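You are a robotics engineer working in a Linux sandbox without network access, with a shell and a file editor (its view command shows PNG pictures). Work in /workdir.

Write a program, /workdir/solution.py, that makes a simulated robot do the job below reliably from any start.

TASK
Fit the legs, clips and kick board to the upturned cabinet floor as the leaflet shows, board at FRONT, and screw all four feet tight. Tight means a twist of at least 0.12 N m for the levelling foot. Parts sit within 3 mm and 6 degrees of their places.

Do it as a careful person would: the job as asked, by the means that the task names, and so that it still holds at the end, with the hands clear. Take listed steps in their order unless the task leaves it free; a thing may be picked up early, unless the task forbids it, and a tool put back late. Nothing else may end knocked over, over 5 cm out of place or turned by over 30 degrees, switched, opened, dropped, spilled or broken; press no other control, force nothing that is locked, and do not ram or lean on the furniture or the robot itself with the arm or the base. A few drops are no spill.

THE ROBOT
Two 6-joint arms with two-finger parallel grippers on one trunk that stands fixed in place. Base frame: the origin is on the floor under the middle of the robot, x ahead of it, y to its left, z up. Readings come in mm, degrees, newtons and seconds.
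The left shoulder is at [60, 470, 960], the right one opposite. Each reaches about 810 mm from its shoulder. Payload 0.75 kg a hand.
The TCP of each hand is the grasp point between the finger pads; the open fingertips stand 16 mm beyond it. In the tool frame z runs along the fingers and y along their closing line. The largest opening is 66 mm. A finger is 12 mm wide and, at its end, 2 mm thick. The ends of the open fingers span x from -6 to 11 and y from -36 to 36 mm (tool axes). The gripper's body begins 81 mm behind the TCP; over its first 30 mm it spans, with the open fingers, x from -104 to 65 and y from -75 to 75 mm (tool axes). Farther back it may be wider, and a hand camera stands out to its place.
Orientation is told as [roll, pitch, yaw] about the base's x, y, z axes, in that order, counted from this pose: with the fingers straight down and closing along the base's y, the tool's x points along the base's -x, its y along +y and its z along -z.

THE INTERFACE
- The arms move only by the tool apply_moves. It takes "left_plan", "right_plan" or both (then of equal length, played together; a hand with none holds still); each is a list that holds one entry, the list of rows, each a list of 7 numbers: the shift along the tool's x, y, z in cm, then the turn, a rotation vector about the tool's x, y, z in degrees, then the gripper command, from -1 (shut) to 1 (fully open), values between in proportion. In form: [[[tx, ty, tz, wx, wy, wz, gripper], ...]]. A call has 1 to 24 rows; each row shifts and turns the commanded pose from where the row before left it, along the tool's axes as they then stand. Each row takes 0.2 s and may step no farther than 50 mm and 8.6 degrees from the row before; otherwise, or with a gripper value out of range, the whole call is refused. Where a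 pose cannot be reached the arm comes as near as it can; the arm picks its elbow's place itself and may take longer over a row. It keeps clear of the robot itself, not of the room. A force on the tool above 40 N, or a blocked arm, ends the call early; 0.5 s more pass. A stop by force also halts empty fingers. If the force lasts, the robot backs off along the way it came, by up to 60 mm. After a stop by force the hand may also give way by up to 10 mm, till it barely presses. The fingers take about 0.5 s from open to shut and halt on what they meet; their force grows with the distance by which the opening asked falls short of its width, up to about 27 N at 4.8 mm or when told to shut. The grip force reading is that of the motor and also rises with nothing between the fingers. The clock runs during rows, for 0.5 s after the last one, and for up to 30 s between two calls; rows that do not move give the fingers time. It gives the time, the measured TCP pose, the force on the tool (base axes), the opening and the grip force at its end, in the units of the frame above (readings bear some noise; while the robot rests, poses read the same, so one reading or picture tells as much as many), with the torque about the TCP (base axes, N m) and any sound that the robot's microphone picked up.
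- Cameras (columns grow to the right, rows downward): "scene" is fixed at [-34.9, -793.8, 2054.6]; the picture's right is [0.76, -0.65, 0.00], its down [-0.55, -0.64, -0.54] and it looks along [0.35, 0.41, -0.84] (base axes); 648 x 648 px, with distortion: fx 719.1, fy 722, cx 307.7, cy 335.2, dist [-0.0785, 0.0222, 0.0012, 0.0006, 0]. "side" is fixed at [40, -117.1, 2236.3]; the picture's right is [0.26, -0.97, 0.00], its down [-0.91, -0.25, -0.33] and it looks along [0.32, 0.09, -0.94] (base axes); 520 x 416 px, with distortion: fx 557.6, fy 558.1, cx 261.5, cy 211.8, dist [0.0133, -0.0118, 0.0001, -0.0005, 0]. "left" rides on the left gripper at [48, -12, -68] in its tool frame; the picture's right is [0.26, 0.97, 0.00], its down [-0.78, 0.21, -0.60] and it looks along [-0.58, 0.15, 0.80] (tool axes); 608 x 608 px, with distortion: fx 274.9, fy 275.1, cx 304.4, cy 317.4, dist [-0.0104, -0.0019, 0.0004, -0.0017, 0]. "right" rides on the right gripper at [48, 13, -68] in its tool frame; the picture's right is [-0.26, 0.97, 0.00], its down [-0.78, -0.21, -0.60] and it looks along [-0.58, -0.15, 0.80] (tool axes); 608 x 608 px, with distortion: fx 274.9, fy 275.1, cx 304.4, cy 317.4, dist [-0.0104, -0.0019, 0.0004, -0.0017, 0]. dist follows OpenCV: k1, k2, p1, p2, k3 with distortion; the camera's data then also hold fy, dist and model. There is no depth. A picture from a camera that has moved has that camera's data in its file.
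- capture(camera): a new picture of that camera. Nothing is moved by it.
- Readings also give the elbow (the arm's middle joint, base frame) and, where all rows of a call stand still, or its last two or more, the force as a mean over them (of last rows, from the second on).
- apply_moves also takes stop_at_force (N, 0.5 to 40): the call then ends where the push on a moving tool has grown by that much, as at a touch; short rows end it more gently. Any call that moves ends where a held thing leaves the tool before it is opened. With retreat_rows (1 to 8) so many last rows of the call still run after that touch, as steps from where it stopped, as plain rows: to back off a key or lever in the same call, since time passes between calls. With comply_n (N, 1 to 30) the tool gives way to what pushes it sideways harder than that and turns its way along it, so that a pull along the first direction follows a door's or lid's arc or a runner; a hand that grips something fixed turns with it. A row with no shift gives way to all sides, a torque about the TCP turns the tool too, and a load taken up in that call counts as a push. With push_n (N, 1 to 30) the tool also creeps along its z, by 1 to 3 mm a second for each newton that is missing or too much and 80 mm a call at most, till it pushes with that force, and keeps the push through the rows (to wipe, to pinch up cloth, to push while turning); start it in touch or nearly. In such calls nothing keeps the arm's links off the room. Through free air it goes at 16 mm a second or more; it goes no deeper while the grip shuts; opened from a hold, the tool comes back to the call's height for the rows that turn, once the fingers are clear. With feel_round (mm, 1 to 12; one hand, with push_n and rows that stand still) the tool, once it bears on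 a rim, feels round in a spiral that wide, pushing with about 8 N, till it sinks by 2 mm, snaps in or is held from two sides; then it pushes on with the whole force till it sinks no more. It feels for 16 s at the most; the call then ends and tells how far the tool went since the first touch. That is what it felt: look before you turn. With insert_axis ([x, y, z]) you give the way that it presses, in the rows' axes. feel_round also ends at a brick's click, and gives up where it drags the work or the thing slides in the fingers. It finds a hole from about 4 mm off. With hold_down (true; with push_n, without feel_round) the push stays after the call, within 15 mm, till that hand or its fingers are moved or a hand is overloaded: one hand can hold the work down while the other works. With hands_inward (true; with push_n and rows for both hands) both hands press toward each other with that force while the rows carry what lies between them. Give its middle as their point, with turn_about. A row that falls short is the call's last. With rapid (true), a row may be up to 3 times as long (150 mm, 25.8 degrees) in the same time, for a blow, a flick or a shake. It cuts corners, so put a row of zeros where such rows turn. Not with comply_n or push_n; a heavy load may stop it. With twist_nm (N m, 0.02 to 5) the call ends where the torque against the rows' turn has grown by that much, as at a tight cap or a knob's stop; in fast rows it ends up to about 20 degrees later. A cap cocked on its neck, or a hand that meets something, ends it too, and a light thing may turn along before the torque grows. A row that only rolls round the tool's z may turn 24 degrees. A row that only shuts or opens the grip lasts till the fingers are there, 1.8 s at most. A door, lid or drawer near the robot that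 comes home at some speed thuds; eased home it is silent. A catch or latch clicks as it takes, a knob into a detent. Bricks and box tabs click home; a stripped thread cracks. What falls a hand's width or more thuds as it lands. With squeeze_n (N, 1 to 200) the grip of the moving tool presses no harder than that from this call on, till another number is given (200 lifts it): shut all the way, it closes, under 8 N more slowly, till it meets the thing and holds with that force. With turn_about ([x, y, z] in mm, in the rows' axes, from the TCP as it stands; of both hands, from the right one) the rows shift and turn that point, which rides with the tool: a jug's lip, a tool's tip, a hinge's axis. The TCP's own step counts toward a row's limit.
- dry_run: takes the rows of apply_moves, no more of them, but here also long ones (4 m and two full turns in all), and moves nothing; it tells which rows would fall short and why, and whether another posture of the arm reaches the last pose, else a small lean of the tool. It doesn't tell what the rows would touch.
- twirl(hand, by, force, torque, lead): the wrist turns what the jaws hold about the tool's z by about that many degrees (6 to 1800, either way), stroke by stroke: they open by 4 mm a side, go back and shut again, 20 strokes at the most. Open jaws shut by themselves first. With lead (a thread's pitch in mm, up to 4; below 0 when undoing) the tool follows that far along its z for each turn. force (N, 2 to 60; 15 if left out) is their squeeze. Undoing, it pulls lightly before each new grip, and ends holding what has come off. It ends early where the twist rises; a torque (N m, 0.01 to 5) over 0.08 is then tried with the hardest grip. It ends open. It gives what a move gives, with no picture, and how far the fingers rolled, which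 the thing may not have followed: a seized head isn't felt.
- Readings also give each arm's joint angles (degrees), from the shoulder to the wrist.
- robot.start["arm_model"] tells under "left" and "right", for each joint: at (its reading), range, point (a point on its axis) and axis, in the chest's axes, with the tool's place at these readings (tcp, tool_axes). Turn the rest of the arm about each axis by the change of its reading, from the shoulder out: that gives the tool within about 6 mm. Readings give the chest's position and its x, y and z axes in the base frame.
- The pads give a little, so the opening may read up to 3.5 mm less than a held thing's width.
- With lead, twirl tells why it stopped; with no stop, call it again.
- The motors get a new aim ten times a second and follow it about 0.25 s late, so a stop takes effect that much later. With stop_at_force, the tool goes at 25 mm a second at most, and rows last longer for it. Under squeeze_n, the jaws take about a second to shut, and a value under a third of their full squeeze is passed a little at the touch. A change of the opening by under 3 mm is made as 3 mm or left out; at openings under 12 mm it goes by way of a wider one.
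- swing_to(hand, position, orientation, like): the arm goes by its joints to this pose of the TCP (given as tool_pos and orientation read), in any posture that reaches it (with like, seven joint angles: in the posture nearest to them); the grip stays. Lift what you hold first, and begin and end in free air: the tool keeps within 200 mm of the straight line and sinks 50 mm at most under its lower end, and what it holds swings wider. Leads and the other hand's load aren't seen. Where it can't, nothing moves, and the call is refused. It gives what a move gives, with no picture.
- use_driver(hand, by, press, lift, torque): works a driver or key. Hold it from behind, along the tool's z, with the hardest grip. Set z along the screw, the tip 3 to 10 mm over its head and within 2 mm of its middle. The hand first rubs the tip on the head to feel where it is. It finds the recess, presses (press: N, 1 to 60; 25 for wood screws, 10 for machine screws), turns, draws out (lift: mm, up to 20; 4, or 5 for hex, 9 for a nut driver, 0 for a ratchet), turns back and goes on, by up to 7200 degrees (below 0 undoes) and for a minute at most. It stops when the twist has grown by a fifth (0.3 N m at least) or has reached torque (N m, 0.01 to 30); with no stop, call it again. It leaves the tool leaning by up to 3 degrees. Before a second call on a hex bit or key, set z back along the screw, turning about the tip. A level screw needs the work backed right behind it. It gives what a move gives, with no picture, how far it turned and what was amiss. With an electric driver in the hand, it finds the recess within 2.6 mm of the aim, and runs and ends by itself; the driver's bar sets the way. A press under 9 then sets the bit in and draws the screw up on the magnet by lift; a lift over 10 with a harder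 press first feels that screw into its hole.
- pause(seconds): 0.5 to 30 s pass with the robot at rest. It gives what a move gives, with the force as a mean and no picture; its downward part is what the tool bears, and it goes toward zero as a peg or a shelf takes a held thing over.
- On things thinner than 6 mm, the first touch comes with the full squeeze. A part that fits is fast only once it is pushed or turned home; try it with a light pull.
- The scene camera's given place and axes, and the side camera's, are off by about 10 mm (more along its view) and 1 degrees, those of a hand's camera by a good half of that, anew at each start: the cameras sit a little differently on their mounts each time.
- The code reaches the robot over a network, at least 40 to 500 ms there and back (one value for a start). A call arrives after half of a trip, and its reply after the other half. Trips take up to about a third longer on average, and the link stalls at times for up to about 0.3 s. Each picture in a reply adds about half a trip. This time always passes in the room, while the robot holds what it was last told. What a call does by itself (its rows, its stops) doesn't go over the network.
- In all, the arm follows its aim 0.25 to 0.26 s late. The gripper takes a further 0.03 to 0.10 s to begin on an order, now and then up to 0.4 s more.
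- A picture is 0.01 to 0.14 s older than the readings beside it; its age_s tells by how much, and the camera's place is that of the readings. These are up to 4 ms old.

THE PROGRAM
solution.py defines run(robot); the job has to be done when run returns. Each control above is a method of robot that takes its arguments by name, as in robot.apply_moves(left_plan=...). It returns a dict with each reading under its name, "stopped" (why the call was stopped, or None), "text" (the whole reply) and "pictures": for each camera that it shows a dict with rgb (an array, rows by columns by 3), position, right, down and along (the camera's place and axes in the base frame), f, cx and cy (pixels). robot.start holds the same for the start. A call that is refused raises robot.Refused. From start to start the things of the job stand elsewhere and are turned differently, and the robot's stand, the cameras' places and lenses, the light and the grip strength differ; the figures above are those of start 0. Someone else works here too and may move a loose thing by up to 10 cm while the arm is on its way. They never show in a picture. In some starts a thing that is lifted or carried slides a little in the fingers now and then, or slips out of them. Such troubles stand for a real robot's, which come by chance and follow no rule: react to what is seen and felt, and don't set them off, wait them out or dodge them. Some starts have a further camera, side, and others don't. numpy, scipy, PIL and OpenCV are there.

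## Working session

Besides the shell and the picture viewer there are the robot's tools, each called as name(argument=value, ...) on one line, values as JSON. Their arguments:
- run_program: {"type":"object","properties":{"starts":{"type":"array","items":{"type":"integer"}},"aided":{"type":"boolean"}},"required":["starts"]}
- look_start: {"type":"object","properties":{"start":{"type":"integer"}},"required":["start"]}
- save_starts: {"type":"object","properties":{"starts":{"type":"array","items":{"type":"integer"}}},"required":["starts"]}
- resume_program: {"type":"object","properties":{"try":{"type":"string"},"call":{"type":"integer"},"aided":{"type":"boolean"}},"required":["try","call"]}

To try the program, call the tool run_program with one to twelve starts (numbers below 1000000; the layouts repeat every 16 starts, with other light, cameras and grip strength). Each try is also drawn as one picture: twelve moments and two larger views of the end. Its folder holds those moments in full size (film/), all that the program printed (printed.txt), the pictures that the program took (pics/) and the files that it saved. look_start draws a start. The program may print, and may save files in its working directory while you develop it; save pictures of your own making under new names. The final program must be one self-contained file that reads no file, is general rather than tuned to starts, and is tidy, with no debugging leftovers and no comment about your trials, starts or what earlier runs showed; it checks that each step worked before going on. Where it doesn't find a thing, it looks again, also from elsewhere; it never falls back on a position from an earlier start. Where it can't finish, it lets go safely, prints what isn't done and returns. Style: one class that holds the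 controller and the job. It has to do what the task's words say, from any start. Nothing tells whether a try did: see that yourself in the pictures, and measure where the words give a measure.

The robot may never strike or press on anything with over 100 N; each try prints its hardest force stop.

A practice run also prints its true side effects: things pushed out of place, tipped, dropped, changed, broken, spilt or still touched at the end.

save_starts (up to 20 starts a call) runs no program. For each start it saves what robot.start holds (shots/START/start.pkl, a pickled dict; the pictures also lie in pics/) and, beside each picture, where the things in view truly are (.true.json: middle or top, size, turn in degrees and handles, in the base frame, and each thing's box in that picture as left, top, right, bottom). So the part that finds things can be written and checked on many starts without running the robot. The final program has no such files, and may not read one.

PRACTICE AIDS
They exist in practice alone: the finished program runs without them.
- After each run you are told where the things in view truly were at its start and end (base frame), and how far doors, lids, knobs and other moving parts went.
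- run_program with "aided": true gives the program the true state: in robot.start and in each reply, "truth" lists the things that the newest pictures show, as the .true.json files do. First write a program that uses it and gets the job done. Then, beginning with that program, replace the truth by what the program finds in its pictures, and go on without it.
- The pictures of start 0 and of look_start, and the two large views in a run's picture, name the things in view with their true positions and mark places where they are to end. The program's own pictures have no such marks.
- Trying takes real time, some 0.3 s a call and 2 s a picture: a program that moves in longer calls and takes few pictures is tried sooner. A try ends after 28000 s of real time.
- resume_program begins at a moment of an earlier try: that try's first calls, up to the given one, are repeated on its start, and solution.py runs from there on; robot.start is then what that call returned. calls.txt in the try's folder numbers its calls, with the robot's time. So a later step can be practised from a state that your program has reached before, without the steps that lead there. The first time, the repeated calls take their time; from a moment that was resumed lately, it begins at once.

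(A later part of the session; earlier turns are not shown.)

```bash
cd /workdir && cat src/50_motion* src/70_planning*
```

```text
    # ------------------------------------------------------------ moving

    def note(self, arm, reply):
        self.reading = reply
        self.moved_to(arm, self.read_pose(arm.side))

    def width(self, arm):
        return self.reading[arm.side + '_width']

    def slack(self, arm, q, sense=0, push=0):
        """By how much the joints' aims must lead them: against sag, friction and a push down."""
        lever = levers(arm.shoulder, q, 120)
        lead = SAG * lever + (FRICTION + FRICTION_BY_LOAD * np.abs(lever)) * sense
        weight = PARTS[arm.held.kind].weight if arm.held else 0
        return lead + (push - weight) * levers(arm.shoulder, q) / STIFFNESS

    def command_for(self, arm, aim):
        T = forward(arm.shoulder, aim)
        return pose(T[:3, 3] + arm.trim[:3], twist(arm.trim)[:3, :3] @ T[:3, :3])

    def take_over(self, arm):
        """Makes the commanded pose known by commanding the pose that the arm has."""
        T = self.command_for(arm, arm.q + self.slack(arm, arm.q))
        angles = Rotation.from_matrix(T[:3, :3] @ FINGERS_DOWN).as_euler('xyz', degrees=True)
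        arm.command = T
        try:
            self.note(arm, self.robot.swing_to(hand=arm.side, position=T[:3, 3].tolist(),
                                               orientation=angles.tolist()))
        except self.robot.Refused:
            arm.command = self.read_pose(arm.side)

    def send(self, arm, steps, **options):
        """Commands pairs of joint aims (None: as before) and finger opening; tells why, if the
        robot broke off."""
        rows, arm.parked = [], False
        for aim, opening in steps:
            start, goal = arm.command, arm.command if aim is None else self.command_for(arm, aim)
            step = untwist(inv(start) @ goal)
            count = int(max(np.linalg.norm(step[:3]) / 49, np.linalg.norm(step[3:]) / 8.5)) + 1
            for k in range(1, count + 1):
                T = between(start, goal, k / count)
                row = untwist(inv(arm.command) @ T) / (10, 10, 10, 1, 1, 1)
                rows.append(row.tolist() + [float(2 * opening / FULL_OPENING - 1)])
                arm.command, arm.opening = T, opening
        for k in range(0, len(rows), 24):
            self.note(arm, self.robot.apply_moves(**{arm.side + '_plan': [rows[k:k + 24]]}, **options))
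            stopped = self.reading['stopped']
            why = stopped or next((key for key in self.reading if 'out of reach' in key), '')
            if why:
                self.take_over(arm)
            self.check_grip(arm)
            if stopped and 'torque grew' not in stopped:
                raise Setback(stopped)
            if why:
                return why
        return ''

    def check_grip(self, arm):
        thing = arm.held
        if thing and self.width(arm) < PARTS[thing.kind].widths[0]:
            arm.held, thing.doubt = None, 1
            self.forget(thing)
            raise Setback(f'a {thing.kind} slipped out of the fingers')

    def aims(self, arm, path, push=0):
        """Aims that lead the joints along a path, and the way that each joint went last."""
        aims, start, sense = [], arm.q, np.zeros(6)
        for q in path:
            going = np.abs(q - start) > 0.04
            sense, start = np.where(going, np.sign(q - start), sense), np.where(going, q, start)
            aims.append(q + self.slack(arm, q, sense, push))
        return aims, sense

    def follow(self, arm, path, opening=None, push=0, **options):
        """Moves along joint positions and rests at the last; the fingers open first."""
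        opening = arm.opening if opening is None else opening
        aims = [arm.q + self.slack(arm, arm.q)] * 3 * (opening > arm.opening) + self.aims(arm, path, push)[0]
        aims += [None, path[-1] + self.slack(arm, path[-1])]
        return self.send(arm, [(aim, opening) for aim in aims], **options)

    def line(self, arm, start, goal, step=30):
        """Joint positions along a straight move of the tool."""
        move = untwist(inv(start) @ goal)
        count = int(max(np.linalg.norm(move[:3]) / step, np.linalg.norm(move[3:]) / 6)) + 1
        return [self.joints_for(arm, between(start, goal, k / count)) for k in range(1, count + 1)]

    def arc(self, arm, start, goal):
        """Joint positions along a move in which all joints turn evenly."""
        poses = [forward(arm.shoulder, q) for q in np.linspace(start, goal, 9)]
        steps = np.array([untwist(inv(A) @ B) for A, B in zip(poses, poses[1:])])
        longest = 8 * np.linalg.norm(steps.reshape(-1, 2, 3), axis=2).max(0)
        count = int(max(*longest / (40, 7), np.abs(goal - start).max() / 12)) + 1
        return list(np.linspace(start, goal, count + 1)[1:])

    def relax(self, arm):
        """Takes the push off whatever the hand touches."""
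        self.send(arm, [(arm.q + self.slack(arm, arm.q), arm.opening), (None, arm.opening)])

    def set_fingers(self, arm, opening, rows=3, **options):
        self.send(arm, [(None, opening)] * rows, **options)

    def check_reach(self, arm, T):
        if np.linalg.norm(self.true_tool(arm, self.joints_for(arm, T))[:3, 3] - T[:3, 3]) > 3:
            raise Setback('the hand cannot reach the place')

    def shift(self, arm, T, step=30, **options):
        return self.follow(arm, self.line(arm, self.pose_of(arm), T, step), **options)

    def miss(self, arm, T):
        """How far the tool is from a pose: sideways, upward and in angle."""
        now = self.pose_of(arm)
        return (np.linalg.norm(now[:2, 3] - T[:2, 3]), now[2, 3] - T[2, 3],
                np.linalg.norm(untwist(inv(now) @ T)[3:]))

    def dip(self, arm, start, T):
        """Joint positions that come down to a pose in the same way each time."""
        outward = unit((T[:3, 3] - arm.shoulder) * (1, 1, 0))
        above = pose(2.5 * np.cross((0, 0, 1), outward) + (0, 0, 7)) @ T
        there = self.line(arm, start, above, 10)
        return there + there[-1:] + self.line(arm, above, T, 4)

    def trim(self, arm, T):
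        """Shifts the arm's commands by half of what the tool still lacks to a pose."""
        now = self.pose_of(arm)
        lack = np.r_[T[:3, 3] - now[:3, 3], untwist(T @ inv(now))[3:]]
        limit = np.array([6, 6, 6, 1.5, 1.5, 1.5])
        arm.trim = np.clip(arm.trim + 0.5 * np.clip(lack, -limit / 2, limit / 2), -limit, limit)

    def settle(self, arm, T, sideways=0.8, upward=2.0, angle=1.0):
        """Brings the soft joints truly to a pose: the same dip misses it alike each time."""
        self.check_reach(arm, T)
        for k in range(6):
            off, above, turned = self.miss(arm, T)
            log('   settle', np.array([off, above, turned]), arm.trim)
            if off < sideways and abs(above) < upward and turned < angle:
                return
            if k:
                self.trim(arm, T)
            self.follow(arm, self.dip(arm, self.pose_of(arm), T))
        if max(np.abs(self.miss(arm, T)[:2])) > 5:
            raise Setback('the hand is held up')

    def sink(self, arm, T):
        """Goes down to a pose in stages, so that anything in the way is met gently."""
        height = self.miss(arm, T)[1]
        for left in np.linspace(height, 0, int(abs(height) / 24) + 2)[1:]:
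            self.shift(arm, raised(T, left), 10)
            if self.miss(arm, T)[1] > left + 6:
                self.shift(arm, raised(T, left), 10)
            if self.miss(arm, T)[1] > left + 6:
                raise Setback('something is in the way of the hand')

    def rise(self, arm, height):
        self.shift(arm, raised(self.pose_of(arm), height), 10)

    def press(self, arm, T, force):
        """Sinks to a pose and pushes there with about this force; gives the height that is left."""
        path = self.line(arm, self.pose_of(arm), T, 4)
        aims, sense = self.aims(arm, path)
        pushes = np.linspace(0, force, int(force / 3) + 2)[1:].tolist() + [force] * 2
        aims += [path[-1] + self.slack(arm, path[-1], sense, push) for push in pushes]
        self.send(arm, [(aim, arm.opening) for aim in aims])
        log('   pressed', np.array(self.miss(arm, T)), self.reading[arm.side + '_force'])
        return self.miss(arm, T)[1]
    # ------------------------------------------------------------ planning

    def obstacles(self, without=None):
        return ([(thing.kind, self.pose_of(thing)) for thing in self.things if thing is not without]
                + [('table', pose((0, 0, TABLE_Z)))]
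                + [('leaflet', self.pose_of(panel) @ LEAFLET) for panel in self.all_of('panel')])

    def room(self, arm, tools, opening, obstacles, load=()):
        """The gaps that the hand and the points of its load leave to each obstacle at each pose."""
        points = np.vstack([hand_points(opening), np.reshape(load, (-1, 3))])
        cloud = (points @ tools[:, :3, :3].transpose(0, 2, 1) + tools[:, None, :3, 3]).reshape(-1, 3)
        return np.array([gaps(kind, T, cloud).reshape(len(tools), -1).min(1) for kind, T in obstacles])

    def strain(self, arm, tools, tilt):
        """A cost for each tool pose: of nearing the joints' limits, of a twisted wrist, of another tilt."""
        q, fingers = inverse(arm.shoulder + arm.errors[:3], tools), tools[:, :3, 2]
        wrists = tools[:, :3, 3] - HAND * fingers - arm.shoulder - arm.errors[:3]
        spare = np.min([REACH - np.linalg.norm(wrists, axis=1),
                        4 * (JOINT_HIGH[1] - q[:, 1] + arm.errors[[4, 9]].sum()),
                        1.5 * np.minimum(q - JOINT_LOW, JOINT_HIGH - q)[:, 2:].min(1)], 0)
        heading = np.cross(tools[:, :3, 1], (0, 0, 1))
        twisted = np.degrees(np.arccos((heading * unit(wrists * (1, 1, 0))).sum(1).clip(-1, 1)))
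        tilted = np.degrees(np.arccos(-fingers[:, 2].clip(-1, 1)))
        cost = 4 * np.exp(-spare.clip(0) / 8) + (twisted / 50) ** 2 + ((tilted - tilt) / 20) ** 2
        return np.where((spare > 0) & (twisted < 150), cost, np.inf)

    def grip_costs(self, arm, thing, T, rough=False):
        """The cost of each grip on the thing at pose T; a rough one leaves the surroundings out."""
        part = PARTS[thing.kind]
        tools = T @ part.grips.poses
        cost = self.strain(arm, tools.reshape(-1, 4, 4), part.tilt).reshape(len(tools), -1) + part.grips.extra
        usable = cost < 14
        cost[~usable] = np.inf
        if usable.any() and not rough:
            room = self.room(arm, tools[usable], part.opening, self.obstacles(thing))
            own = self.room(arm, tools[usable], part.opening, [(thing.kind, T)])[0]
            cost[usable] += np.where((room.min(0) > 3) & (own > 3), crowding(room), np.inf)
        return cost

    def family_costs(self, thing, T, rough=False):
        """For both arms, the least cost among grips that differ only by a turn that doesn't show."""
        alike = 360 // PARTS[thing.kind].period
        return np.array([self.grip_costs(arm, thing, T, rough).reshape(alike, -1).min(0) for arm in self.arms])

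    def table(self):
        """The outline of the table as far as it was seen bare."""
        bare = cv2.morphologyEx(self.bare, cv2.MORPH_OPEN, np.ones((7, 7), np.uint8))
        count, labels = cv2.connectedComponents(cv2.dilate(bare, np.ones((9, 9), np.uint8)))
        widest = np.argmax(np.bincount(labels[bare > 0], minlength=count))
        corners = [apply(self.pose_of(panel), HULLS['panel'])[:, :2] for panel in self.all_of('panel')]
        points = np.vstack([GRID[(labels == widest) & (bare > 0)], GRID[50, 230], *corners])
        return cv2.convexHull(points.astype(np.float32))

    def spots(self, kind):
        """Poses on the panel and on the table at which such a thing would stand firmly."""
        panel, table = self.pose_of(self.panel), self.table()
        base = [(0, -50, 0), (0, 50, 0)] if kind == 'board' else [(0, 0, 0)]
        for x in range(-205, 120, 20):
            for y in range(-340, 341, 20):
                for yaw in PARTS[kind].yaws:
                    spot = upright((x, y, 0), yaw)
                    if (np.abs(apply(spot, base)) <= (118 if kind == 'board' else 108, 125, 0)).all():
                        yield panel @ raised(spot, PANEL_TOP)
                    elif all(cv2.pointPolygonTest(table, p[:2].tolist(), True) > 30 for p in apply(panel @ spot, base)):
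                        yield panel @ spot

    def is_free(self, thing, T, reserved=()):
        hull = apply(T, HULLS[thing.kind].clip((-np.inf, -np.inf, 8)))
        return all(gaps(kind, other, hull).min() > 6 for kind, other in self.obstacles(thing) + list(reserved))

    def plan_route(self, thing, goal):
        """The first carry on the thing's best way to the goal, which may lead over spots between."""
        places = [self.pose_of(thing), goal]
        costs = np.array([self.family_costs(thing, T) for T in places])
        costs[1] += np.resize(8.0 * PARTS[thing.kind].grips.blind, costs.shape[2])
        if costs.sum(0).min() > DETOUR + 2 * costs.min((1, 2)).sum():
            places += list(self.spots(thing.kind))
            costs = np.array(list(costs) + [self.family_costs(thing, T, True) + 1.5 for T in places[2:]])
        costs, checked = costs.reshape(len(places), -1), {0, 1}
        while True:
            cost, hold, route = cheapest_route(costs)
            if cost == np.inf:
                return Record(cost=cost)
            if checked.issuperset(route):
                break
            k = next(k for k in route if k not in checked)
            costs[k] = self.family_costs(thing, places[k]).ravel() if self.is_free(thing, places[k]) else np.inf
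            checked.add(k)
        side, family = divmod(hold, costs.shape[1] // 2)
        own = self.grip_costs(self.arms[side], thing, places[0]).reshape(-1, costs.shape[1] // 2)
        grip = PARTS[thing.kind].grips.poses.reshape(len(own), -1, 4, 4)[np.argmin(own[:, family]), family]
        return Record(cost=cost, arm=self.arms[side], grip=grip, spot=places[route[0]] if route else None)

    def hold_costs(self, arm, places):
        """The cost of bringing the thing in the hand to each of these poses."""
        part, tools = PARTS[arm.held.kind], np.array(places) @ inv(arm.held.local)
        cost = self.strain(arm, tools, np.degrees(np.arccos(-tools[0, 2, 2])))
        usable = np.isfinite(cost)
        if usable.any():
            room = self.room(arm, tools[usable], part.opening, self.obstacles(arm.held))
            cost[usable] += np.where(room.min(0) > 1, crowding(room), np.inf)
        return cost

    def best_like(self, arm, place):
        """Of the poses on the panel that look like this one, the best for the thing in the hand."""
        alike = [place @ upright((0, 0, 0), turn) for turn in range(0, 360, PARTS[arm.held.kind].period)]
        cost = self.hold_costs(arm, self.pose_of(self.panel) @ np.array(alike))
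        log('   like', cost.min())
        return alike[np.argmin(cost)] if cost.min() < 30 else None

    def plan_view(self, point, things):
        """The arm and its pose from which most is seen of these things around a point."""
        best, view = Record(cost=np.inf), read_picture(self.robot.start['pictures']['left'])
        hide_fingers(view, self.arms[0].mount, FULL_OPENING)
        for arm in self.arms:
            bearing = np.degrees(np.arctan2(*(point - arm.shoulder)[1::-1]))
            tools = np.array([hand_pose(point, bearing + turn, tilt) @ pose((-12, 0, -distance))
                              for turn in (-60, -30, 0, 30, 60) for tilt in (0, 15, 30, 45) for distance in (75, 115)])
            room = self.room(arm, tools, FULL_OPENING, self.obstacles())
            costs = np.where(room.min(0) > 12, self.strain(arm, tools, 20), np.inf) + arm.parked
            for cost, tool in zip(costs[costs < 6], tools[costs < 6]):
                back = inv(tool @ arm.mount)
                scene = [(thing.kind, back @ self.pose_of(thing)) for thing in things + self.things]
                cost += sum(400 / (10 + len(contour(view, scene, i).points)) for i in range(len(things)))
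                if cost < best.cost:
                    best = Record(cost=cost, arm=arm, tool=tool)
        return best

    def plan_strokes(self, foot):
        """The arm, its grip on the foot and the widest good range of headings for turning it."""
        axis = upright(apply(self.pose_of(self.panel), (*foot.local[:2, 3], FOOT_END)))
        best = Record(cost=np.inf)
        for arm in self.arms:
            costs = self.grip_costs(arm, foot, axis)
            for span in range(2, 15):
                windows = np.array([np.roll(costs, k, 0) for k in range(span + 1)])
                total = (windows.max(0) + windows.mean(0)) / 2 + 45 / span
                first, variant = np.unravel_index(np.argmin(total), total.shape)
                if total[first, variant] < best.cost:
                    best = Record(cost=total[first, variant], arm=arm, first=10 * first, span=10 * span,
                                  grip=PARTS['foot'].grips.poses[0, variant])
        return best

    def travel(self, arm, goal, opening=None):
        """Goes up, across at the lowest height that clears everything, and down to the goal."""
        start, obstacles = self.pose_of(arm), self.obstacles(arm.held)
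        load = apply(arm.held.local, HULLS[arm.held.kind]) if arm.held else ()
        for height in np.arange(min(start[2, 3], goal[2, 3]), TABLE_Z + 330, 15).tolist() + [TABLE_Z + 330]:
            up, over = (raised(T, max(0, height - T[2, 3])) for T in (start, goal))
            corner = self.joints_for(arm, up)
            across = self.arc(arm, corner, self.joints_for(arm, over))
            tools = np.array([self.true_tool(arm, q) for q in [corner] + across])
            if self.room(arm, tools, FULL_OPENING, obstacles, load).min() > 22:
                break
        rise = self.line(arm, start, up) + [corner] if up[2, 3] > start[2, 3] else []
        sink = [across[-1]] + self.line(arm, over, goal) if over[2, 3] > goal[2, 3] else []
        arm.trim = np.zeros(6)
        self.follow(arm, rise + across + sink, opening)
```

```bash
cd /workdir && cat src/80_handling*
```

```text
    # ------------------------------------------------------------ finding the parts

    def park(self, arm):
        if not arm.parked:
            self.travel(arm, hand_pose((260, 450 * arm.outward, 1040), 0, 0))
            arm.parked = True

    def use(self, arm):
        for other in self.arms:
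            if other is not arm:
                self.park(other)

    def view_from(self, arm, position, heading, tilt):
        self.use(arm)
        self.travel(arm, hand_pose(np.multiply(position, (1, arm.outward, 1)), heading * arm.outward, tilt),
                    FULL_OPENING)
        return self.capture(arm)

    def lacking(self):
        return [kind for kind, count in COUNTS.items()
                if sum(thing.fitted or not thing.doubt for thing in self.all_of(kind)) < count]

    def survey(self):
        """Finds where each hand's camera truly sits, and what is on the table."""
        for arm in self.arms:
            self.take_over(arm)
        for arm in self.arms:
            views = [self.view_from(arm, *SURVEY[0])]
            self.set_fingers(arm, 0)
            shut = self.capture(arm)
            self.set_fingers(arm, FULL_OPENING)
            views += [self.view_from(arm, *place) for place in SURVEY[1:]]
            arm.mount, share = calibrate_mount(views, shut, arm.told_mount)
            log('mount', arm.side, untwist(inv(arm.told_mount) @ arm.mount), share)
            for view in views:
                self.study(arm, view, self.lacking() or ['clip'])
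            self.moved_to(arm, self.read_pose(arm.side))

    def search(self, needed):
        """Looks for lacking parts around where one was last missed, and everywhere for a needed one."""
        def remoteness(arm, place):
            return np.linalg.norm(np.multiply(place[0][:2], (1, arm.outward)) + (30, 0) - self.lost_at) + 60 * arm.parked

        places = sorted(((arm, place) for arm in self.arms for place in SEARCH), key=lambda pair: remoteness(*pair))
        fresh, self.sought_at = self.lost_at is not self.sought_at, self.lost_at
        for k, (arm, place) in enumerate(places):
            if not set(self.lacking()) & set(COUNTS if fresh and k < 4 else needed):
                return
            log('search', self.lacking())
            self.study(arm, self.view_from(arm, *place), self.lacking())

    # ------------------------------------------------------------ handling the parts

    def approach(self, arm, thing, grip):
        """Looks at the thing from above its grip; False if it isn't as the plan took it to be."""
        part, planned = PARTS[thing.kind], self.pose_of(thing)
        self.use(arm)
        self.travel(arm, raised(planned @ grip, part.hover), part.opening)
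        self.look(arm, ('leg', 'foot', 'clip'))
        if not (self.knows(thing) and self.seen(thing) and max(thing.share, thing.trust) > 0.56):
            thing.doubt, self.lost_at = thing.doubt + 1, planned[:2, 3]
            raise Setback(f'a {thing.kind} is not where it was')
        change, tool = untwist(inv(planned) @ self.pose_of(thing)), self.pose_of(thing) @ grip
        room = self.room(arm, tool[None], part.opening, self.obstacles(thing)).min()
        log('   approach', change, room)
        return np.linalg.norm(change[:3]) < 12 and abs(change[5]) < 8 and room > 1.5

    def grasp(self, arm, thing, grip):
        """Takes hold of the thing from above its grip."""
        part, hand = PARTS[thing.kind], inv(self.pose_of(thing) @ grip)
        self.settle(arm, raised(inv(hand), part.hover), 2.5, 8, 2)
        self.sink(arm, raised(inv(hand), 5))
        self.look(arm)
        if self.missed(thing) or not self.knows(thing):
            raise Setback(f'a {thing.kind} is not between the fingers')
        if thing.kind == 'leg':
            grip = upright((0, 0, 0), yaw_of(hand @ self.pose_of(thing) @ grip)) @ grip
        self.settle(arm, self.pose_of(thing) @ grip, 1.0, 1.5)
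        self.set_fingers(arm, 0, squeeze_n=200)
        log('   width', self.width(arm), self.reading[arm.side + '_grasp_force'])
        if not part.widths[0] < self.width(arm) < part.widths[1]:
            self.forget(thing)
            raise Setback(f'the fingers did not close on a {thing.kind}')
        self.reparent(thing, arm)
        self.loosen(thing, (0.4, 2, 0.4, 1, 1, 1), self.pose_of(arm))
        ends = [(0, y, grip[2, 3]) for y in ((-40, 40) if thing.kind == 'board' else [0])]
        self.constrain(thing, lambda T: apply(T, ends)[:, 1], [0.4] * len(ends))
        arm.held, thing.fitted = thing, False

    def lift(self, arm):
        self.rise(arm, 12)
        self.look(arm)

    def tool_at(self, arm, place, height):
        """The tool's pose at which the thing in the hand is this high over a place on the panel."""
        return raised(self.pose_of(self.panel) @ place, height) @ inv(arm.held.local)

    def carry(self, arm, place, height):
        self.check_reach(arm, self.tool_at(arm, place, 0))
        self.travel(arm, self.tool_at(arm, place, height))
        self.look(arm)

    def release(self, arm, height=30):
        thing = arm.held
        self.relax(arm)
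        self.reparent(thing, self.panel)
        arm.held = None
        self.set_fingers(arm, PARTS[thing.kind].opening)
        self.loosen(thing, (0.7, 0.7, 1, 2, 2, 1.5))
        self.loosen(self.panel, (0.5, 0.5, 0, 0, 0, 0.2))
        self.rise(arm, height)

    def set_down(self, arm, spot):
        """Stands the thing in the hand at a spot that is given on the panel."""
        thing = arm.held
        self.carry(arm, spot, 20)
        self.settle(arm, self.tool_at(arm, spot, 8), 2, 4)
        if all(self.press(arm, self.tool_at(arm, spot, 0), push) > 2.5 for push in (1, 5)):
            raise Setback(f'a {thing.kind} does not come down')
        self.release(arm)
        self.constrain(thing, lambda T: (T[2, 3] - spot[2, 3], T[2, 0], T[2, 1]), (0.1, 0.002, 0.002))
        if spot[2, 3] < PANEL_TOP / 2:
            self.reparent(thing, None)
        self.look(arm)

    def put_aside(self, arm):
        """Stands the thing in the hand at the nearest good spot."""
        spots = list(self.spots(arm.held.kind))
        spots += [upright(spot[:3, 3], yaw_of(self.pose_of(arm.held))) for spot in spots[::len(PARTS[arm.held.kind].yaws)]]
        here = self.pose_of(arm.held)[:3, 3]
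        cost = self.hold_costs(arm, spots) + [np.linalg.norm(spot[:3, 3] - here) / 60 for spot in spots]
        seats = [(step.kind, self.pose_of(self.panel) @ step.place) for step in self.steps]
        for k in np.argsort(cost)[:np.isfinite(cost).sum()]:
            if self.is_free(arm.held, spots[k], seats):
                return self.set_down(arm, inv(self.pose_of(self.panel)) @ spots[k])
        raise Setback(f'there is no room for a {arm.held.kind}')

    def offset(self, step, thing):
        """The step's place, turned as the thing is where that doesn't show, and the thing's twist from it."""
        T, period = inv(self.pose_of(self.panel)) @ self.pose_of(thing), PARTS[step.kind].period
        place = step.place @ upright((0, 0, 0), period * round(yaw_of(T) / period) * (period < 360))
        return place, untwist(inv(place) @ T)

    def threaded(self, step, thing):
        """Whether the thing is past all that it may catch on, if not quite in the step's place."""
        return np.abs(self.offset(step, thing)[1][:3]).max() < 7

    def choose(self, step):
        """The loose part that is easiest to bring to the step's place, with its first carry."""
        def effort(thing):
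            here, there = (self.family_costs(thing, T) for T in (self.pose_of(thing), goal))
            return min((here + there).min(), here.min() + min(there.min(), 100) + 2 * DETOUR)

        goal = self.pose_of(self.panel) @ step.place
        known = sorted(self.all_of(step.kind), key=lambda thing: (not thing.fitted, thing.doubt, -thing.trust))
        loose = [thing for thing in known[:COUNTS[step.kind]] if not (thing.fitted or thing.doubt)]
        in_the_way = [thing for thing in loose if np.linalg.norm(self.offset(step, thing)[1][:2]) < 45]
        for thing in sorted(in_the_way or loose, key=effort):
            plan = self.plan_route(thing, goal)
            if plan.cost < np.inf:
                return thing, plan
        raise Setback(f'no {step.kind} can be brought to its place')

    def fetch(self, step):
        """Gets a part into a hand that can put it in; gives that arm and the pose to bring it to."""
        for _ in range(8):
            thing, plan = self.choose(step)
            log('plan', step.name, self.pose_of(thing)[:3, 3], plan.arm.side, plan.cost, 'tilt', np.degrees(np.arccos(-plan.grip[2, 2])), 'z', plan.grip[2, 3], None if plan.spot is None else untwist(inv(self.pose_of(self.panel)) @ plan.spot))
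            place = step.place if plan.spot is None else inv(self.pose_of(self.panel)) @ plan.spot
            if self.approach(plan.arm, thing, plan.grip):
                self.grasp(plan.arm, thing, plan.grip)
                if plan.spot is None and self.threaded(step, thing):
                    return plan.arm, self.offset(step, thing)[0]
                self.lift(plan.arm)
                place = self.best_like(plan.arm, place)
                if place is None:
                    self.put_aside(plan.arm)
                elif plan.spot is None:
                    return plan.arm, place
                else:
                    self.set_down(plan.arm, place)
        raise Setback(f'no {step.kind} came to hand')

    def lower(self, arm, place, top, ahead):
        """Lowers the thing in the hand past a height at which it may catch, that far toward FRONT
        from its place; gives the place, turned as it went in."""
        part = PARTS[arm.held.kind]
        for x, y, turn in (retry for retry in RETRIES if part.wiggle or not retry[2]):
            aim = pose((1.7 * x - ahead, 1.7 * y, 0)) @ place @ upright((0, 0, 0), part.wiggle * turn)
            self.shift(arm, self.tool_at(arm, aim, top + 7), 10)
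            self.look(arm)
            self.settle(arm, self.tool_at(arm, aim, top + 5), 0.6 + ahead / 4, 2.5, 0.5 if arm.held.kind == 'board' else 1)
            if any(self.press(arm, self.tool_at(arm, aim, top - 8), push) < 4 for push in (1, 6)):
                return place @ upright((0, 0, 0), part.wiggle * turn)
            self.relax(arm)
            self.loosen(self.panel, (0.5, 0.5, 0, 0, 0, 0.2))
            self.loosen(arm.held, (0.3, 0.1, 0.3, 0.3, 1, 0.3), self.pose_of(arm))
        raise Setback(f'a {arm.held.kind} does not go in')

    def in_place(self, step, thing):
        """Whether the thing was last seen in the step's place; if so, it counts as fitted there."""
        if not self.knows(thing) or thing.doubt:
            return False
        if thing.parent is not self.panel:
            self.reparent(thing, self.panel)
        (place, error), (sideways, upward, angle) = self.offset(step, thing), PARTS[step.kind].limits
        log('   offset', step.name, error, thing.share, thing.points)
        turned = np.linalg.norm(error[3:5] if step.kind in ('leg', 'foot') else error[3:])
        thing.fitted = np.linalg.norm(error[:2]) < sideways and error[2] < upward and turned < angle
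        if thing.fitted:
            self.constrain(thing, lambda T: untwist(inv(place) @ T), SEATED[step.kind])
        return thing.fitted

    def inspect(self, steps):
        """Takes a fresh look at the parts of these steps around each clip among them, and opens
        again the steps whose parts are out of place."""
        for step in steps:
            step.thing.fitted = False
            self.loosen(step.thing, DISTURBED[step.kind])
        for clip in [step for step in steps if step.kind == 'clip']:
            things = [step.thing for step in steps if step is clip or step.kind != 'clip']
            plan = self.plan_view(apply(self.pose_of(self.panel) @ clip.place, (-EYE, 0, 14)), things)
            log('inspect', plan.arm.side, plan.cost)
            self.use(plan.arm)
            self.travel(plan.arm, plan.tool, FULL_OPENING)
            self.look(plan.arm)
        for step in steps:
            if not self.in_place(step, step.thing):
                step.thing, step.done = None, False

    def eyes_off(self):
        """By how much the eyes of both clips lie off their places."""
        return np.mean([apply(step.thing.local, (-EYE, 0, 0)) - apply(step.place, (-EYE, 0, 0))
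                        for step in self.steps if step.kind == 'clip'], 0) * (1, 1, 0)

    def put_in(self, step):
        arm, place = self.fetch(step)
        thing, part = arm.held, PARTS[step.kind]
        checkpoint(self, 'held ' + step.name)
        if not self.threaded(step, thing):
            aim = pose(self.eyes_off()) @ place if step.kind == 'board' else place
            self.carry(arm, aim, part.catches[0][0] + 20)
            for catch in part.catches:
                aim = self.lower(arm, aim, *catch)
            place = place if step.kind == 'board' else aim
        if self.miss(arm, self.tool_at(arm, place, 0))[1] > 14:
            self.sink(arm, self.tool_at(arm, place, 8))
        if all(self.press(arm, self.tool_at(arm, place, 0), push) > part.slack for push in (part.push, 12)):
            raise Setback(f'a {step.kind} does not come down to its seat')
        self.release(arm)
        step.thing = thing
        if step.kind == 'board':
            self.inspect([other for other in self.steps if other.kind in ('clip', 'board')])
        else:
            self.loosen(thing, (0, 0, part.slack / 2, 0, 0, 0))
            self.look(arm)
            step.thing = thing if self.in_place(step, thing) else None
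        if step.thing is None:
            raise Setback(f'the {step.name} does not sit right')

    def screw(self, step):
        """Turns a foot down in strokes until it stops the hand twice running and stands straight."""
        foot, plan = step.thing, self.plan_strokes(step.thing)
        if plan.cost == np.inf:
            raise Setback(f'no hand can turn the {step.name}')
        arm, axis = plan.arm, step.place[:2, 3]
        log('strokes', arm.side, plan.cost, plan.first, plan.span, 'tilt', np.degrees(np.arccos(-plan.grip[2, 2])))

        def tool(turned, lead=0.0):
            middle = apply(self.pose_of(self.panel), (*axis, foot.local[2, 3] - lead * turned / 360))
            return upright(middle, plan.first - turned) @ plan.grip

        def stroke(start, end, pace, lead=0.0):
            return [self.joints_for(arm, tool(angle, lead))
                    for angle in np.linspace(start, end, int(abs(end - start) / pace) + 2)[1:]]

        self.use(arm)
        self.travel(arm, raised(tool(0), 30), FULL_OPENING)
        self.look(arm)
        self.settle(arm, raised(tool(0), 30), 2.5, 8, 2)
        self.sink(arm, raised(tool(0), 3))
        self.look(arm)
        turned, idle, stops = 0, 0, 0
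        while turned < 2200 and foot.doubt < 2:
            last = stops or foot.local[2, 3] < FOOT_END + 0.8 + PITCH * plan.span / 360
            self.settle(arm, tool(0), 1.5, 1.8, 3)
            self.set_fingers(arm, 0, 5, squeeze_n=TIGHTENING if last else RUNNING)
            log('   width', self.width(arm), self.reading[arm.side + '_grasp_force'])
            if not PARTS['foot'].widths[0] < self.width(arm) < PARTS['foot'].widths[1]:
                break
            path = stroke(0, 25, 2.5) if stops else stroke(0, plan.span, 4 if last else 7, PITCH)
            stopped = 'torque grew' in self.follow(arm, path, push=5 if stops else 2.5, twist_nm=TIGHT)
            angle = -wrapped(yaw_of(self.pose_of(arm) @ inv(tool(0))))
            log('   stroke', angle, np.array(self.miss(arm, tool(angle))), self.width(arm), self.reading[arm.side + '_force'], self.reading[arm.side + '_ft_torque'])
            foot.local = raised(foot.local, -np.clip(foot.local[2, 3] - FOOT_END, 0, PITCH * angle / 360))
            self.follow(arm, stroke(angle, 0, 8)[:-1] + self.dip(arm, tool(0), tool(0)), FULL_OPENING)
            self.trim(arm, tool(0))
            self.loosen(foot, (0.1, 0.1, 0.6, 0.7, 0.7, 0), self.pose_of(self.panel) @ pose((*axis, SOCKET_TOP)))
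            self.loosen(self.panel, (0.4, 0.4, 0, 0, 0, 0.3))
            self.look(arm)
            down = foot.local[2, 3] < FOOT_END + 1.2
            turned, idle, stops = turned + max(angle, 50), (idle + angle) * down, (stops + 1) * stopped
            log('   foot', turned, foot.local[:3, 3], lean_of(foot.local), foot.share, stops, idle)
            if down and (stops > 1 or idle > 540) and np.linalg.norm(foot.local[:2, 3] - axis) < 2.3:
                self.rise(arm, 30)
                return
        raise Setback(f'the {step.name} does not come tight')

    # ------------------------------------------------------------ the job

    def recover(self):
        """Frees both hands after a setback."""
        for arm in self.arms:
            if arm.held:
                self.put_aside(arm)
            elif not arm.parked:
                self.set_fingers(arm, max(arm.opening, min(self.width(arm) + 20, FULL_OPENING)))
                self.rise(arm, max(0, TABLE_Z + 150 - self.pose_of(arm)[2, 3]))

    def clear_board(self):
        """Takes the board out of its place, where it would be in the way of the parts below it."""
        step = next(step for step in self.steps if step.kind == 'board')
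        for board in self.all_of('board'):
            if np.linalg.norm(self.offset(step, board)[1][:2]) < 20:
                step.thing, step.done, board.fitted = None, False, False
                plan = self.plan_route(board, self.pose_of(board))
                if plan.cost == np.inf or not self.approach(plan.arm, board, plan.grip):
                    raise Setback('the board cannot be taken out')
                self.grasp(plan.arm, board, plan.grip)
                self.lift(plan.arm)
                self.put_aside(plan.arm)
                self.inspect([other for other in self.steps if other.kind == 'clip' and other.thing])

    def do(self, step):
        self.recover() if step.failures else None
        self.search(('panel', step.kind))
        if not self.all_of('panel'):
            raise Setback('the panel is not found')
        if step.kind == 'clip':
            self.clear_board()
        if step.thing is None:
            self.put_in(step)
            checkpoint(self, step.name)
        if step.kind == 'foot':
            self.screw(step)
            checkpoint(self, 'tight ' + step.name)
        step.done = True
        if all(other.done for other in self.steps):
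            self.inspect([other for other in self.steps if other.kind in DISTURBED])

    def work(self):
        if not self.things:
            self.survey()
            self.search(COUNTS)
            checkpoint(self, 'surveyed')
        while not all(step.done for step in self.steps):
            step = next(step for step in self.steps if not step.done)
            try:
                self.do(step)
            except Setback as setback:
                step.failures += 1
                log('SETBACK', setback)
                if step.failures > 5:
                    return
        for arm in self.arms:
            self.park(arm)
```

```bash
cd /workdir && cat src/60_seeing* src/35_routes*
```

```text
    # ------------------------------------------------------------ seeing

    def capture(self, arm):
        view = read_picture(self.robot.capture(camera=arm.side)['pictures'][arm.side])
        view.read, view.opening = view.told @ inv(arm.told_mount), self.width(arm)
        return view

    def camera(self, arm):
        return self.pose_of(arm) @ arm.mount

    def scene(self, arm, things=None):
        back = inv(self.camera(arm))
        return [(thing.kind, back @ self.pose_of(thing)) for thing in (self.things if things is None else things)]

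    def outline(self, arm, view, thing):
        """The thing's pose in the camera and its visible edges."""
        others = [other for other in self.things if other is not thing]
        scene = self.scene(arm, [thing] + others) + [('table', inv(self.camera(arm)) @ pose((0, 0, TABLE_Z)))]
        return scene[0][1], contour(view, scene, 0)

    def correct(self, arm, view, chosen):
        """Moves all poses until the outlines of the chosen things fit, and notes how well they do."""
        size = len(self.covariance)
        change, spread, visible = np.zeros(size), self.covariance, []
        for thing in chosen:
            T, outline = self.outline(arm, view, thing)
            thing.points = 0
            if len(outline.points) < FEW_POINTS:
                continue
            J, E = twist_rows(edge_rows(view, T, outline, 1), T), self.errors_between(thing, arm)
            visible.append(Record(thing=thing, errors=E))
            S = E @ spread @ E.T
            if np.mean((J @ S * J).sum(1)) > 1.5 ** 2:
                step, support = align(view, T, outline, 2 * S)
                if support > 0.25:
                    A = 30 * J.T @ J / len(J)
                    gain = spread @ E.T @ np.linalg.solve(np.eye(6) + A @ S, A)
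                    self.nudge(gain @ step)
                    change, spread = change + gain @ step, spread - gain @ E @ spread
        for k, reach in enumerate((4, 4, 3, 2.5, 2.5, 2.5)):
            information, pull = np.zeros((size, size)), np.zeros(size)
            for item, (_, T) in zip(visible, self.scene(arm, [item.thing for item in visible])):
                if k % 3 == 0:
                    item.outline, item.thing.points = self.outline(arm, view, item.thing)[1], 0
                if len(item.outline.points) >= FEW_POINTS:
                    rows, E = edge_rows(view, T, item.outline, reach), item.errors
                    J = twist_rows(rows, T)
                    weighted = J.T * rows.weight * EDGE_WEIGHT
                    limit = np.linalg.inv(np.eye(6) + weighted @ J * SHAPE_SPREAD ** 2)
                    information += E.T @ limit @ weighted @ J @ E
                    pull -= E.T @ limit @ weighted @ rows.miss
                    item.thing.share, item.thing.points = rows.fits.mean(), len(J)
            spread = np.linalg.solve(np.eye(size) + self.covariance @ information, self.covariance)
            step = spread @ (pull + information @ change) - change
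            self.nudge(step)
            change += step
        self.covariance = (spread + spread.T) / 2

    def fit(self, arm, view):
        """Corrects the filter by a picture, leaving out the things that don't fit it."""
        before, chosen, poor = self.snapshot(), self.things, []
        while True:
            self.correct(arm, view, chosen)
            worse = [(thing, thing.share, thing.points) for thing in chosen if self.missed(thing)]
            if not worse:
                return
            chosen, poor = [thing for thing in chosen if self.seen(thing)], poor + worse
            self.restore(before)
            for thing in self.things:
                thing.points = 0
            for thing, share, points in poor:
                thing.share, thing.points = share, points

    def seen(self, thing):
        return thing.points > 0 and thing.share >= POOR_FIT

    def missed(self, thing):
        return thing.points > 0 and thing.share < POOR_FIT

    def merit(self, arm, view, thing):
        """Edge points that fit count for a pose, and those that don't count against it."""
        T, outline = self.outline(arm, view, thing)
        return (edge_rows(view, T, outline, 2.5).fits - 0.6).sum() if len(outline.points) else 0.0

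    def best_turn(self, arm, view, thing):
        """Adds up, look by look, how well a part's edges fit at each turn about its own axis;
        gives the turn at which they fit clearly better, else 0."""
        start, angles, votes = thing.local, SPINS[thing.kind], thing.votes
        for k, angle in enumerate(angles):
            thing.local = start @ upright((0, 0, 0), angle)
            votes[k] += self.merit(arm, view, thing)
        thing.local = start
        votes[:] = np.maximum(votes - votes.max(), -15)
        return wrapped(angles[np.argmax(votes)], PARTS[thing.kind].period) if votes[0] < -2 else 0

    def floor(self):
        """The height of the table or the panel at each cell of the grid."""
        height = np.full(GRID.shape[:2], TABLE_Z)
        for panel in self.all_of('panel'):
            local = apply(inv(self.pose_of(panel)), np.dstack([GRID, height]))
            height[(np.abs(local[..., :2]) < BOUNDS['panel'].high[:2]).all(2)] += PANEL_TOP
        return height

    def try_seed(self, arm, view, kind, T):
        """Adds a thing near pose T if its outline fits the picture there; a first board has a rest."""
        before, board = self.snapshot(), kind == 'board'
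        thing = self.new_thing(kind, inv(self.pose_of(arm)) @ T, (3, 7 if board else 3, 3, 5, 5, 4), arm)
        self.loosen(thing, (0, 0, 25, 0, 0, 0), facing(T[:3, 3], self.camera(arm)[:3, 3]))
        self.reparent(thing, None)
        self.constrain(thing, lambda U: (U[2, 3] - T[2, 3], U[2, 0], U[2, 1]), (6 if board else 0.05, 0.001, 0.001))
        new = [thing]
        if board and not self.all_of('rest'):
            new.append(self.new_thing('rest', pose((0, 0, -REST_HEIGHT)), (1, 2, 0.1, 0, 0, 0.5), thing))
            self.reparent(new[1], None)
            self.constrain(new[1], lambda U: [U[2, 3] - TABLE_Z], [0.1])
        prior = self.snapshot()
        self.correct(arm, view, new)
        turn = kind in SPINS and thing.points and thing.share > 0.25 and self.best_turn(arm, view, thing)
        if turn:
            turn += wrapped(yaw_of(thing.local) - yaw_of(T))
            self.restore(prior)
            self.turn(thing, turn)
            self.correct(arm, view, new)
        log('    seed', kind, T[:2, 3], thing.share, thing.points)
        if thing.points >= 50 and thing.share > GOOD_FIT:
            thing.trust = thing.share
            return thing
        self.restore(before)

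    def find(self, arm, view, kinds):
        """Looks for more things of these kinds; each takes the place of one that was missed."""
        likeness = likenesses(view, self.camera(arm))
        self.bare |= on_grid(view, self.camera(arm), likeness['table'], TABLE_Z, 0) > 0.7
        for kind in kinds:
            for T in self.candidates(arm, view, likeness, kind):
                if sum(thing.doubt == 0 for thing in self.all_of(kind)) >= COUNTS[kind] + (COUNTS[kind] > 1):
                    break
                thing = self.may_stand(kind, T) and self.try_seed(arm, view, kind, T)
                if thing:
                    self.welcome(thing)

    def candidates(self, arm, view, likeness, kind):
        """Poses at which to try such a thing: where the colours suggest one, and at its empty seats."""
        known = [thing for thing in self.things if thing.doubt == 0 and (thing.kind != 'panel' or kind == 'board')]
        panels = self.scene(arm, self.all_of('panel'))
        mask = covered(view, self.scene(arm, known) + [('leaflet', T @ LEAFLET) for _, T in panels]) & (kind != 'panel')
        masked = {material: np.where(mask, UNSEEN, image) for material, image in likeness.items()}
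        floor = np.full(GRID.shape[:2], TABLE_Z) if kind in ('panel', 'board') else self.floor()
        found = seeds(view, self.camera(arm), masked, kind, floor)[:COUNTS[kind] + 2]
        return [raised(T, REST_HEIGHT * (kind == 'board')) for T in found] + [
            self.pose_of(self.panel) @ step.place for step in self.steps
            if step.kind == kind and step.failures and step.thing is None and panels]

    def may_stand(self, kind, T):
        """Whether a thing can be there: not inside another one, and over the table, whose far
        part may be lost in glare."""
        middle = apply(T, [(0, 0, 30 if T[2, 3] > TABLE_Z + PANEL_TOP + 2 else 12)])
        inside = [gaps(thing.kind, self.pose_of(thing), middle)[0] < 8 for thing in self.things
                  if thing.doubt == 0 and thing.kind != 'rest' and (thing.kind == kind or not thing.fitted)]
        margin = max(cv2.pointPolygonTest(self.table(), (middle[0, 0] - back, middle[0, 1]), True) for back in (0, 150))
        return kind == 'panel' or (margin > -10 or kind == 'clip') and not any(inside)

    def welcome(self, thing):
        """Lets a newly found thing replace the nearest one of its kind that was missed."""
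        T = self.pose_of(thing)
        rivals = sorted(((np.linalg.norm(self.pose_of(other)[:2, 3] - T[:2, 3]), k, other)
                         for k, other in enumerate(self.all_of(thing.kind)) if other.doubt and not other.fitted))
        if rivals and (rivals[0][0] < 30 or len(self.all_of(thing.kind)) > COUNTS[thing.kind]):
            for child in self.things:
                if child.parent is rivals[0][2]:
                    child.parent = thing
            self.forget(rivals[0][2])

    def reconsider(self, arm, view, prior, thing, gain, change):
        """Fits the picture anew after a change to the prior, which stays if the thing gains that much."""
        unchanged, merit = self.snapshot(), self.merit(arm, view, thing)
        self.restore(prior)
        change()
        changed = self.snapshot()
        self.fit(arm, view)
        log('    again', thing.kind, gain, merit, self.merit(arm, view, thing), thing.share)
        if self.seen(thing) and thing.share > 0.55 and self.merit(arm, view, thing) > merit + gain:
            return changed
        self.restore(unchanged)
        return prior

    def study(self, arm, view, search=()):
        """Takes in a picture: follows the things that moved a little and looks for those that are gone."""
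        self.moved_to(arm, view.read)
        hide_fingers(view, arm.mount, view.opening)
        loose = [thing for thing in self.things if not thing.fitted]
        for thing in loose:
            self.loosen(thing, *((HELD, self.pose_of(arm)) if thing is arm.held else (AT_REST,)))
        prior = self.snapshot()
        self.fit(arm, view)
        for thing in loose:
            sure = thing.kind != 'leg' and (thing is arm.held or thing.share > 0.85)
            if thing.kind in SPINS and thing.points and not sure:
                turn = self.best_turn(arm, view, thing)
                if turn:
                    prior = self.reconsider(arm, view, prior, thing, -1, lambda: self.turn(thing, turn))
            if thing.points >= 40 and thing.share < GOOD_FIT:
                moved = (SLID, self.pose_of(arm)) if thing is arm.held else (PUSHED,)
                prior = self.reconsider(arm, view, prior, thing, 0.15 * thing.points, lambda: self.loosen(thing, *moved))
        for thing in self.things:
            if self.seen(thing):
                thing.doubt = 0
                thing.trust += min(thing.points / 200, 0.4) * (thing.share - thing.trust)
            elif thing.points >= 40 and np.linalg.norm(self.scene(arm, [thing])[0][1][:3, 3]) < 330:
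                thing.doubt, self.lost_at = thing.doubt + 1, self.pose_of(thing)[:2, 3]
        gone = {thing.kind for thing in loose if thing.doubt and thing.points and thing is not arm.held}
        kinds = [kind for kind in COUNTS if kind in gone or kind in search]
        if kinds:
            self.find(arm, view, kinds)
        for thing in loose:
            if thing.doubt > 3 and thing.kind in PARTS and thing is not arm.held:
                self.forget(thing)

    def look(self, arm, search=()):
        view = self.capture(arm)
        self.study(arm, view, search)
        return view
# ---------------------------------------------------------------- routes

DETOUR = 5.0


def crowding(room):
    return ((9 / room.clip(0.5)) ** 2 - (9 / 40) ** 2).sum(0)


def cheapest_route(costs):
    """From the cost of each hold at each place (start, goal, others): the least cost of up to
    three carries, the hold of the first one, and the places at which the thing is set down."""
    to_go, routes, options = costs[1], [[]] * costs.shape[1], []
    for _ in range(3):
        hold = np.argmin(costs[0] + to_go)
        options.append((costs[0, hold] + to_go[hold], hold, routes[hold]))
        onward = np.argmin(costs + to_go, 1)
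        total = costs + (costs + to_go).min(1)[:, None] + DETOUR
        total[:2] = np.inf
        to_go, routes = total.min(0), [[k] + routes[onward[k]] for k in np.argmin(total, 0)]
    return min(options, key=lambda option: option[0])
```

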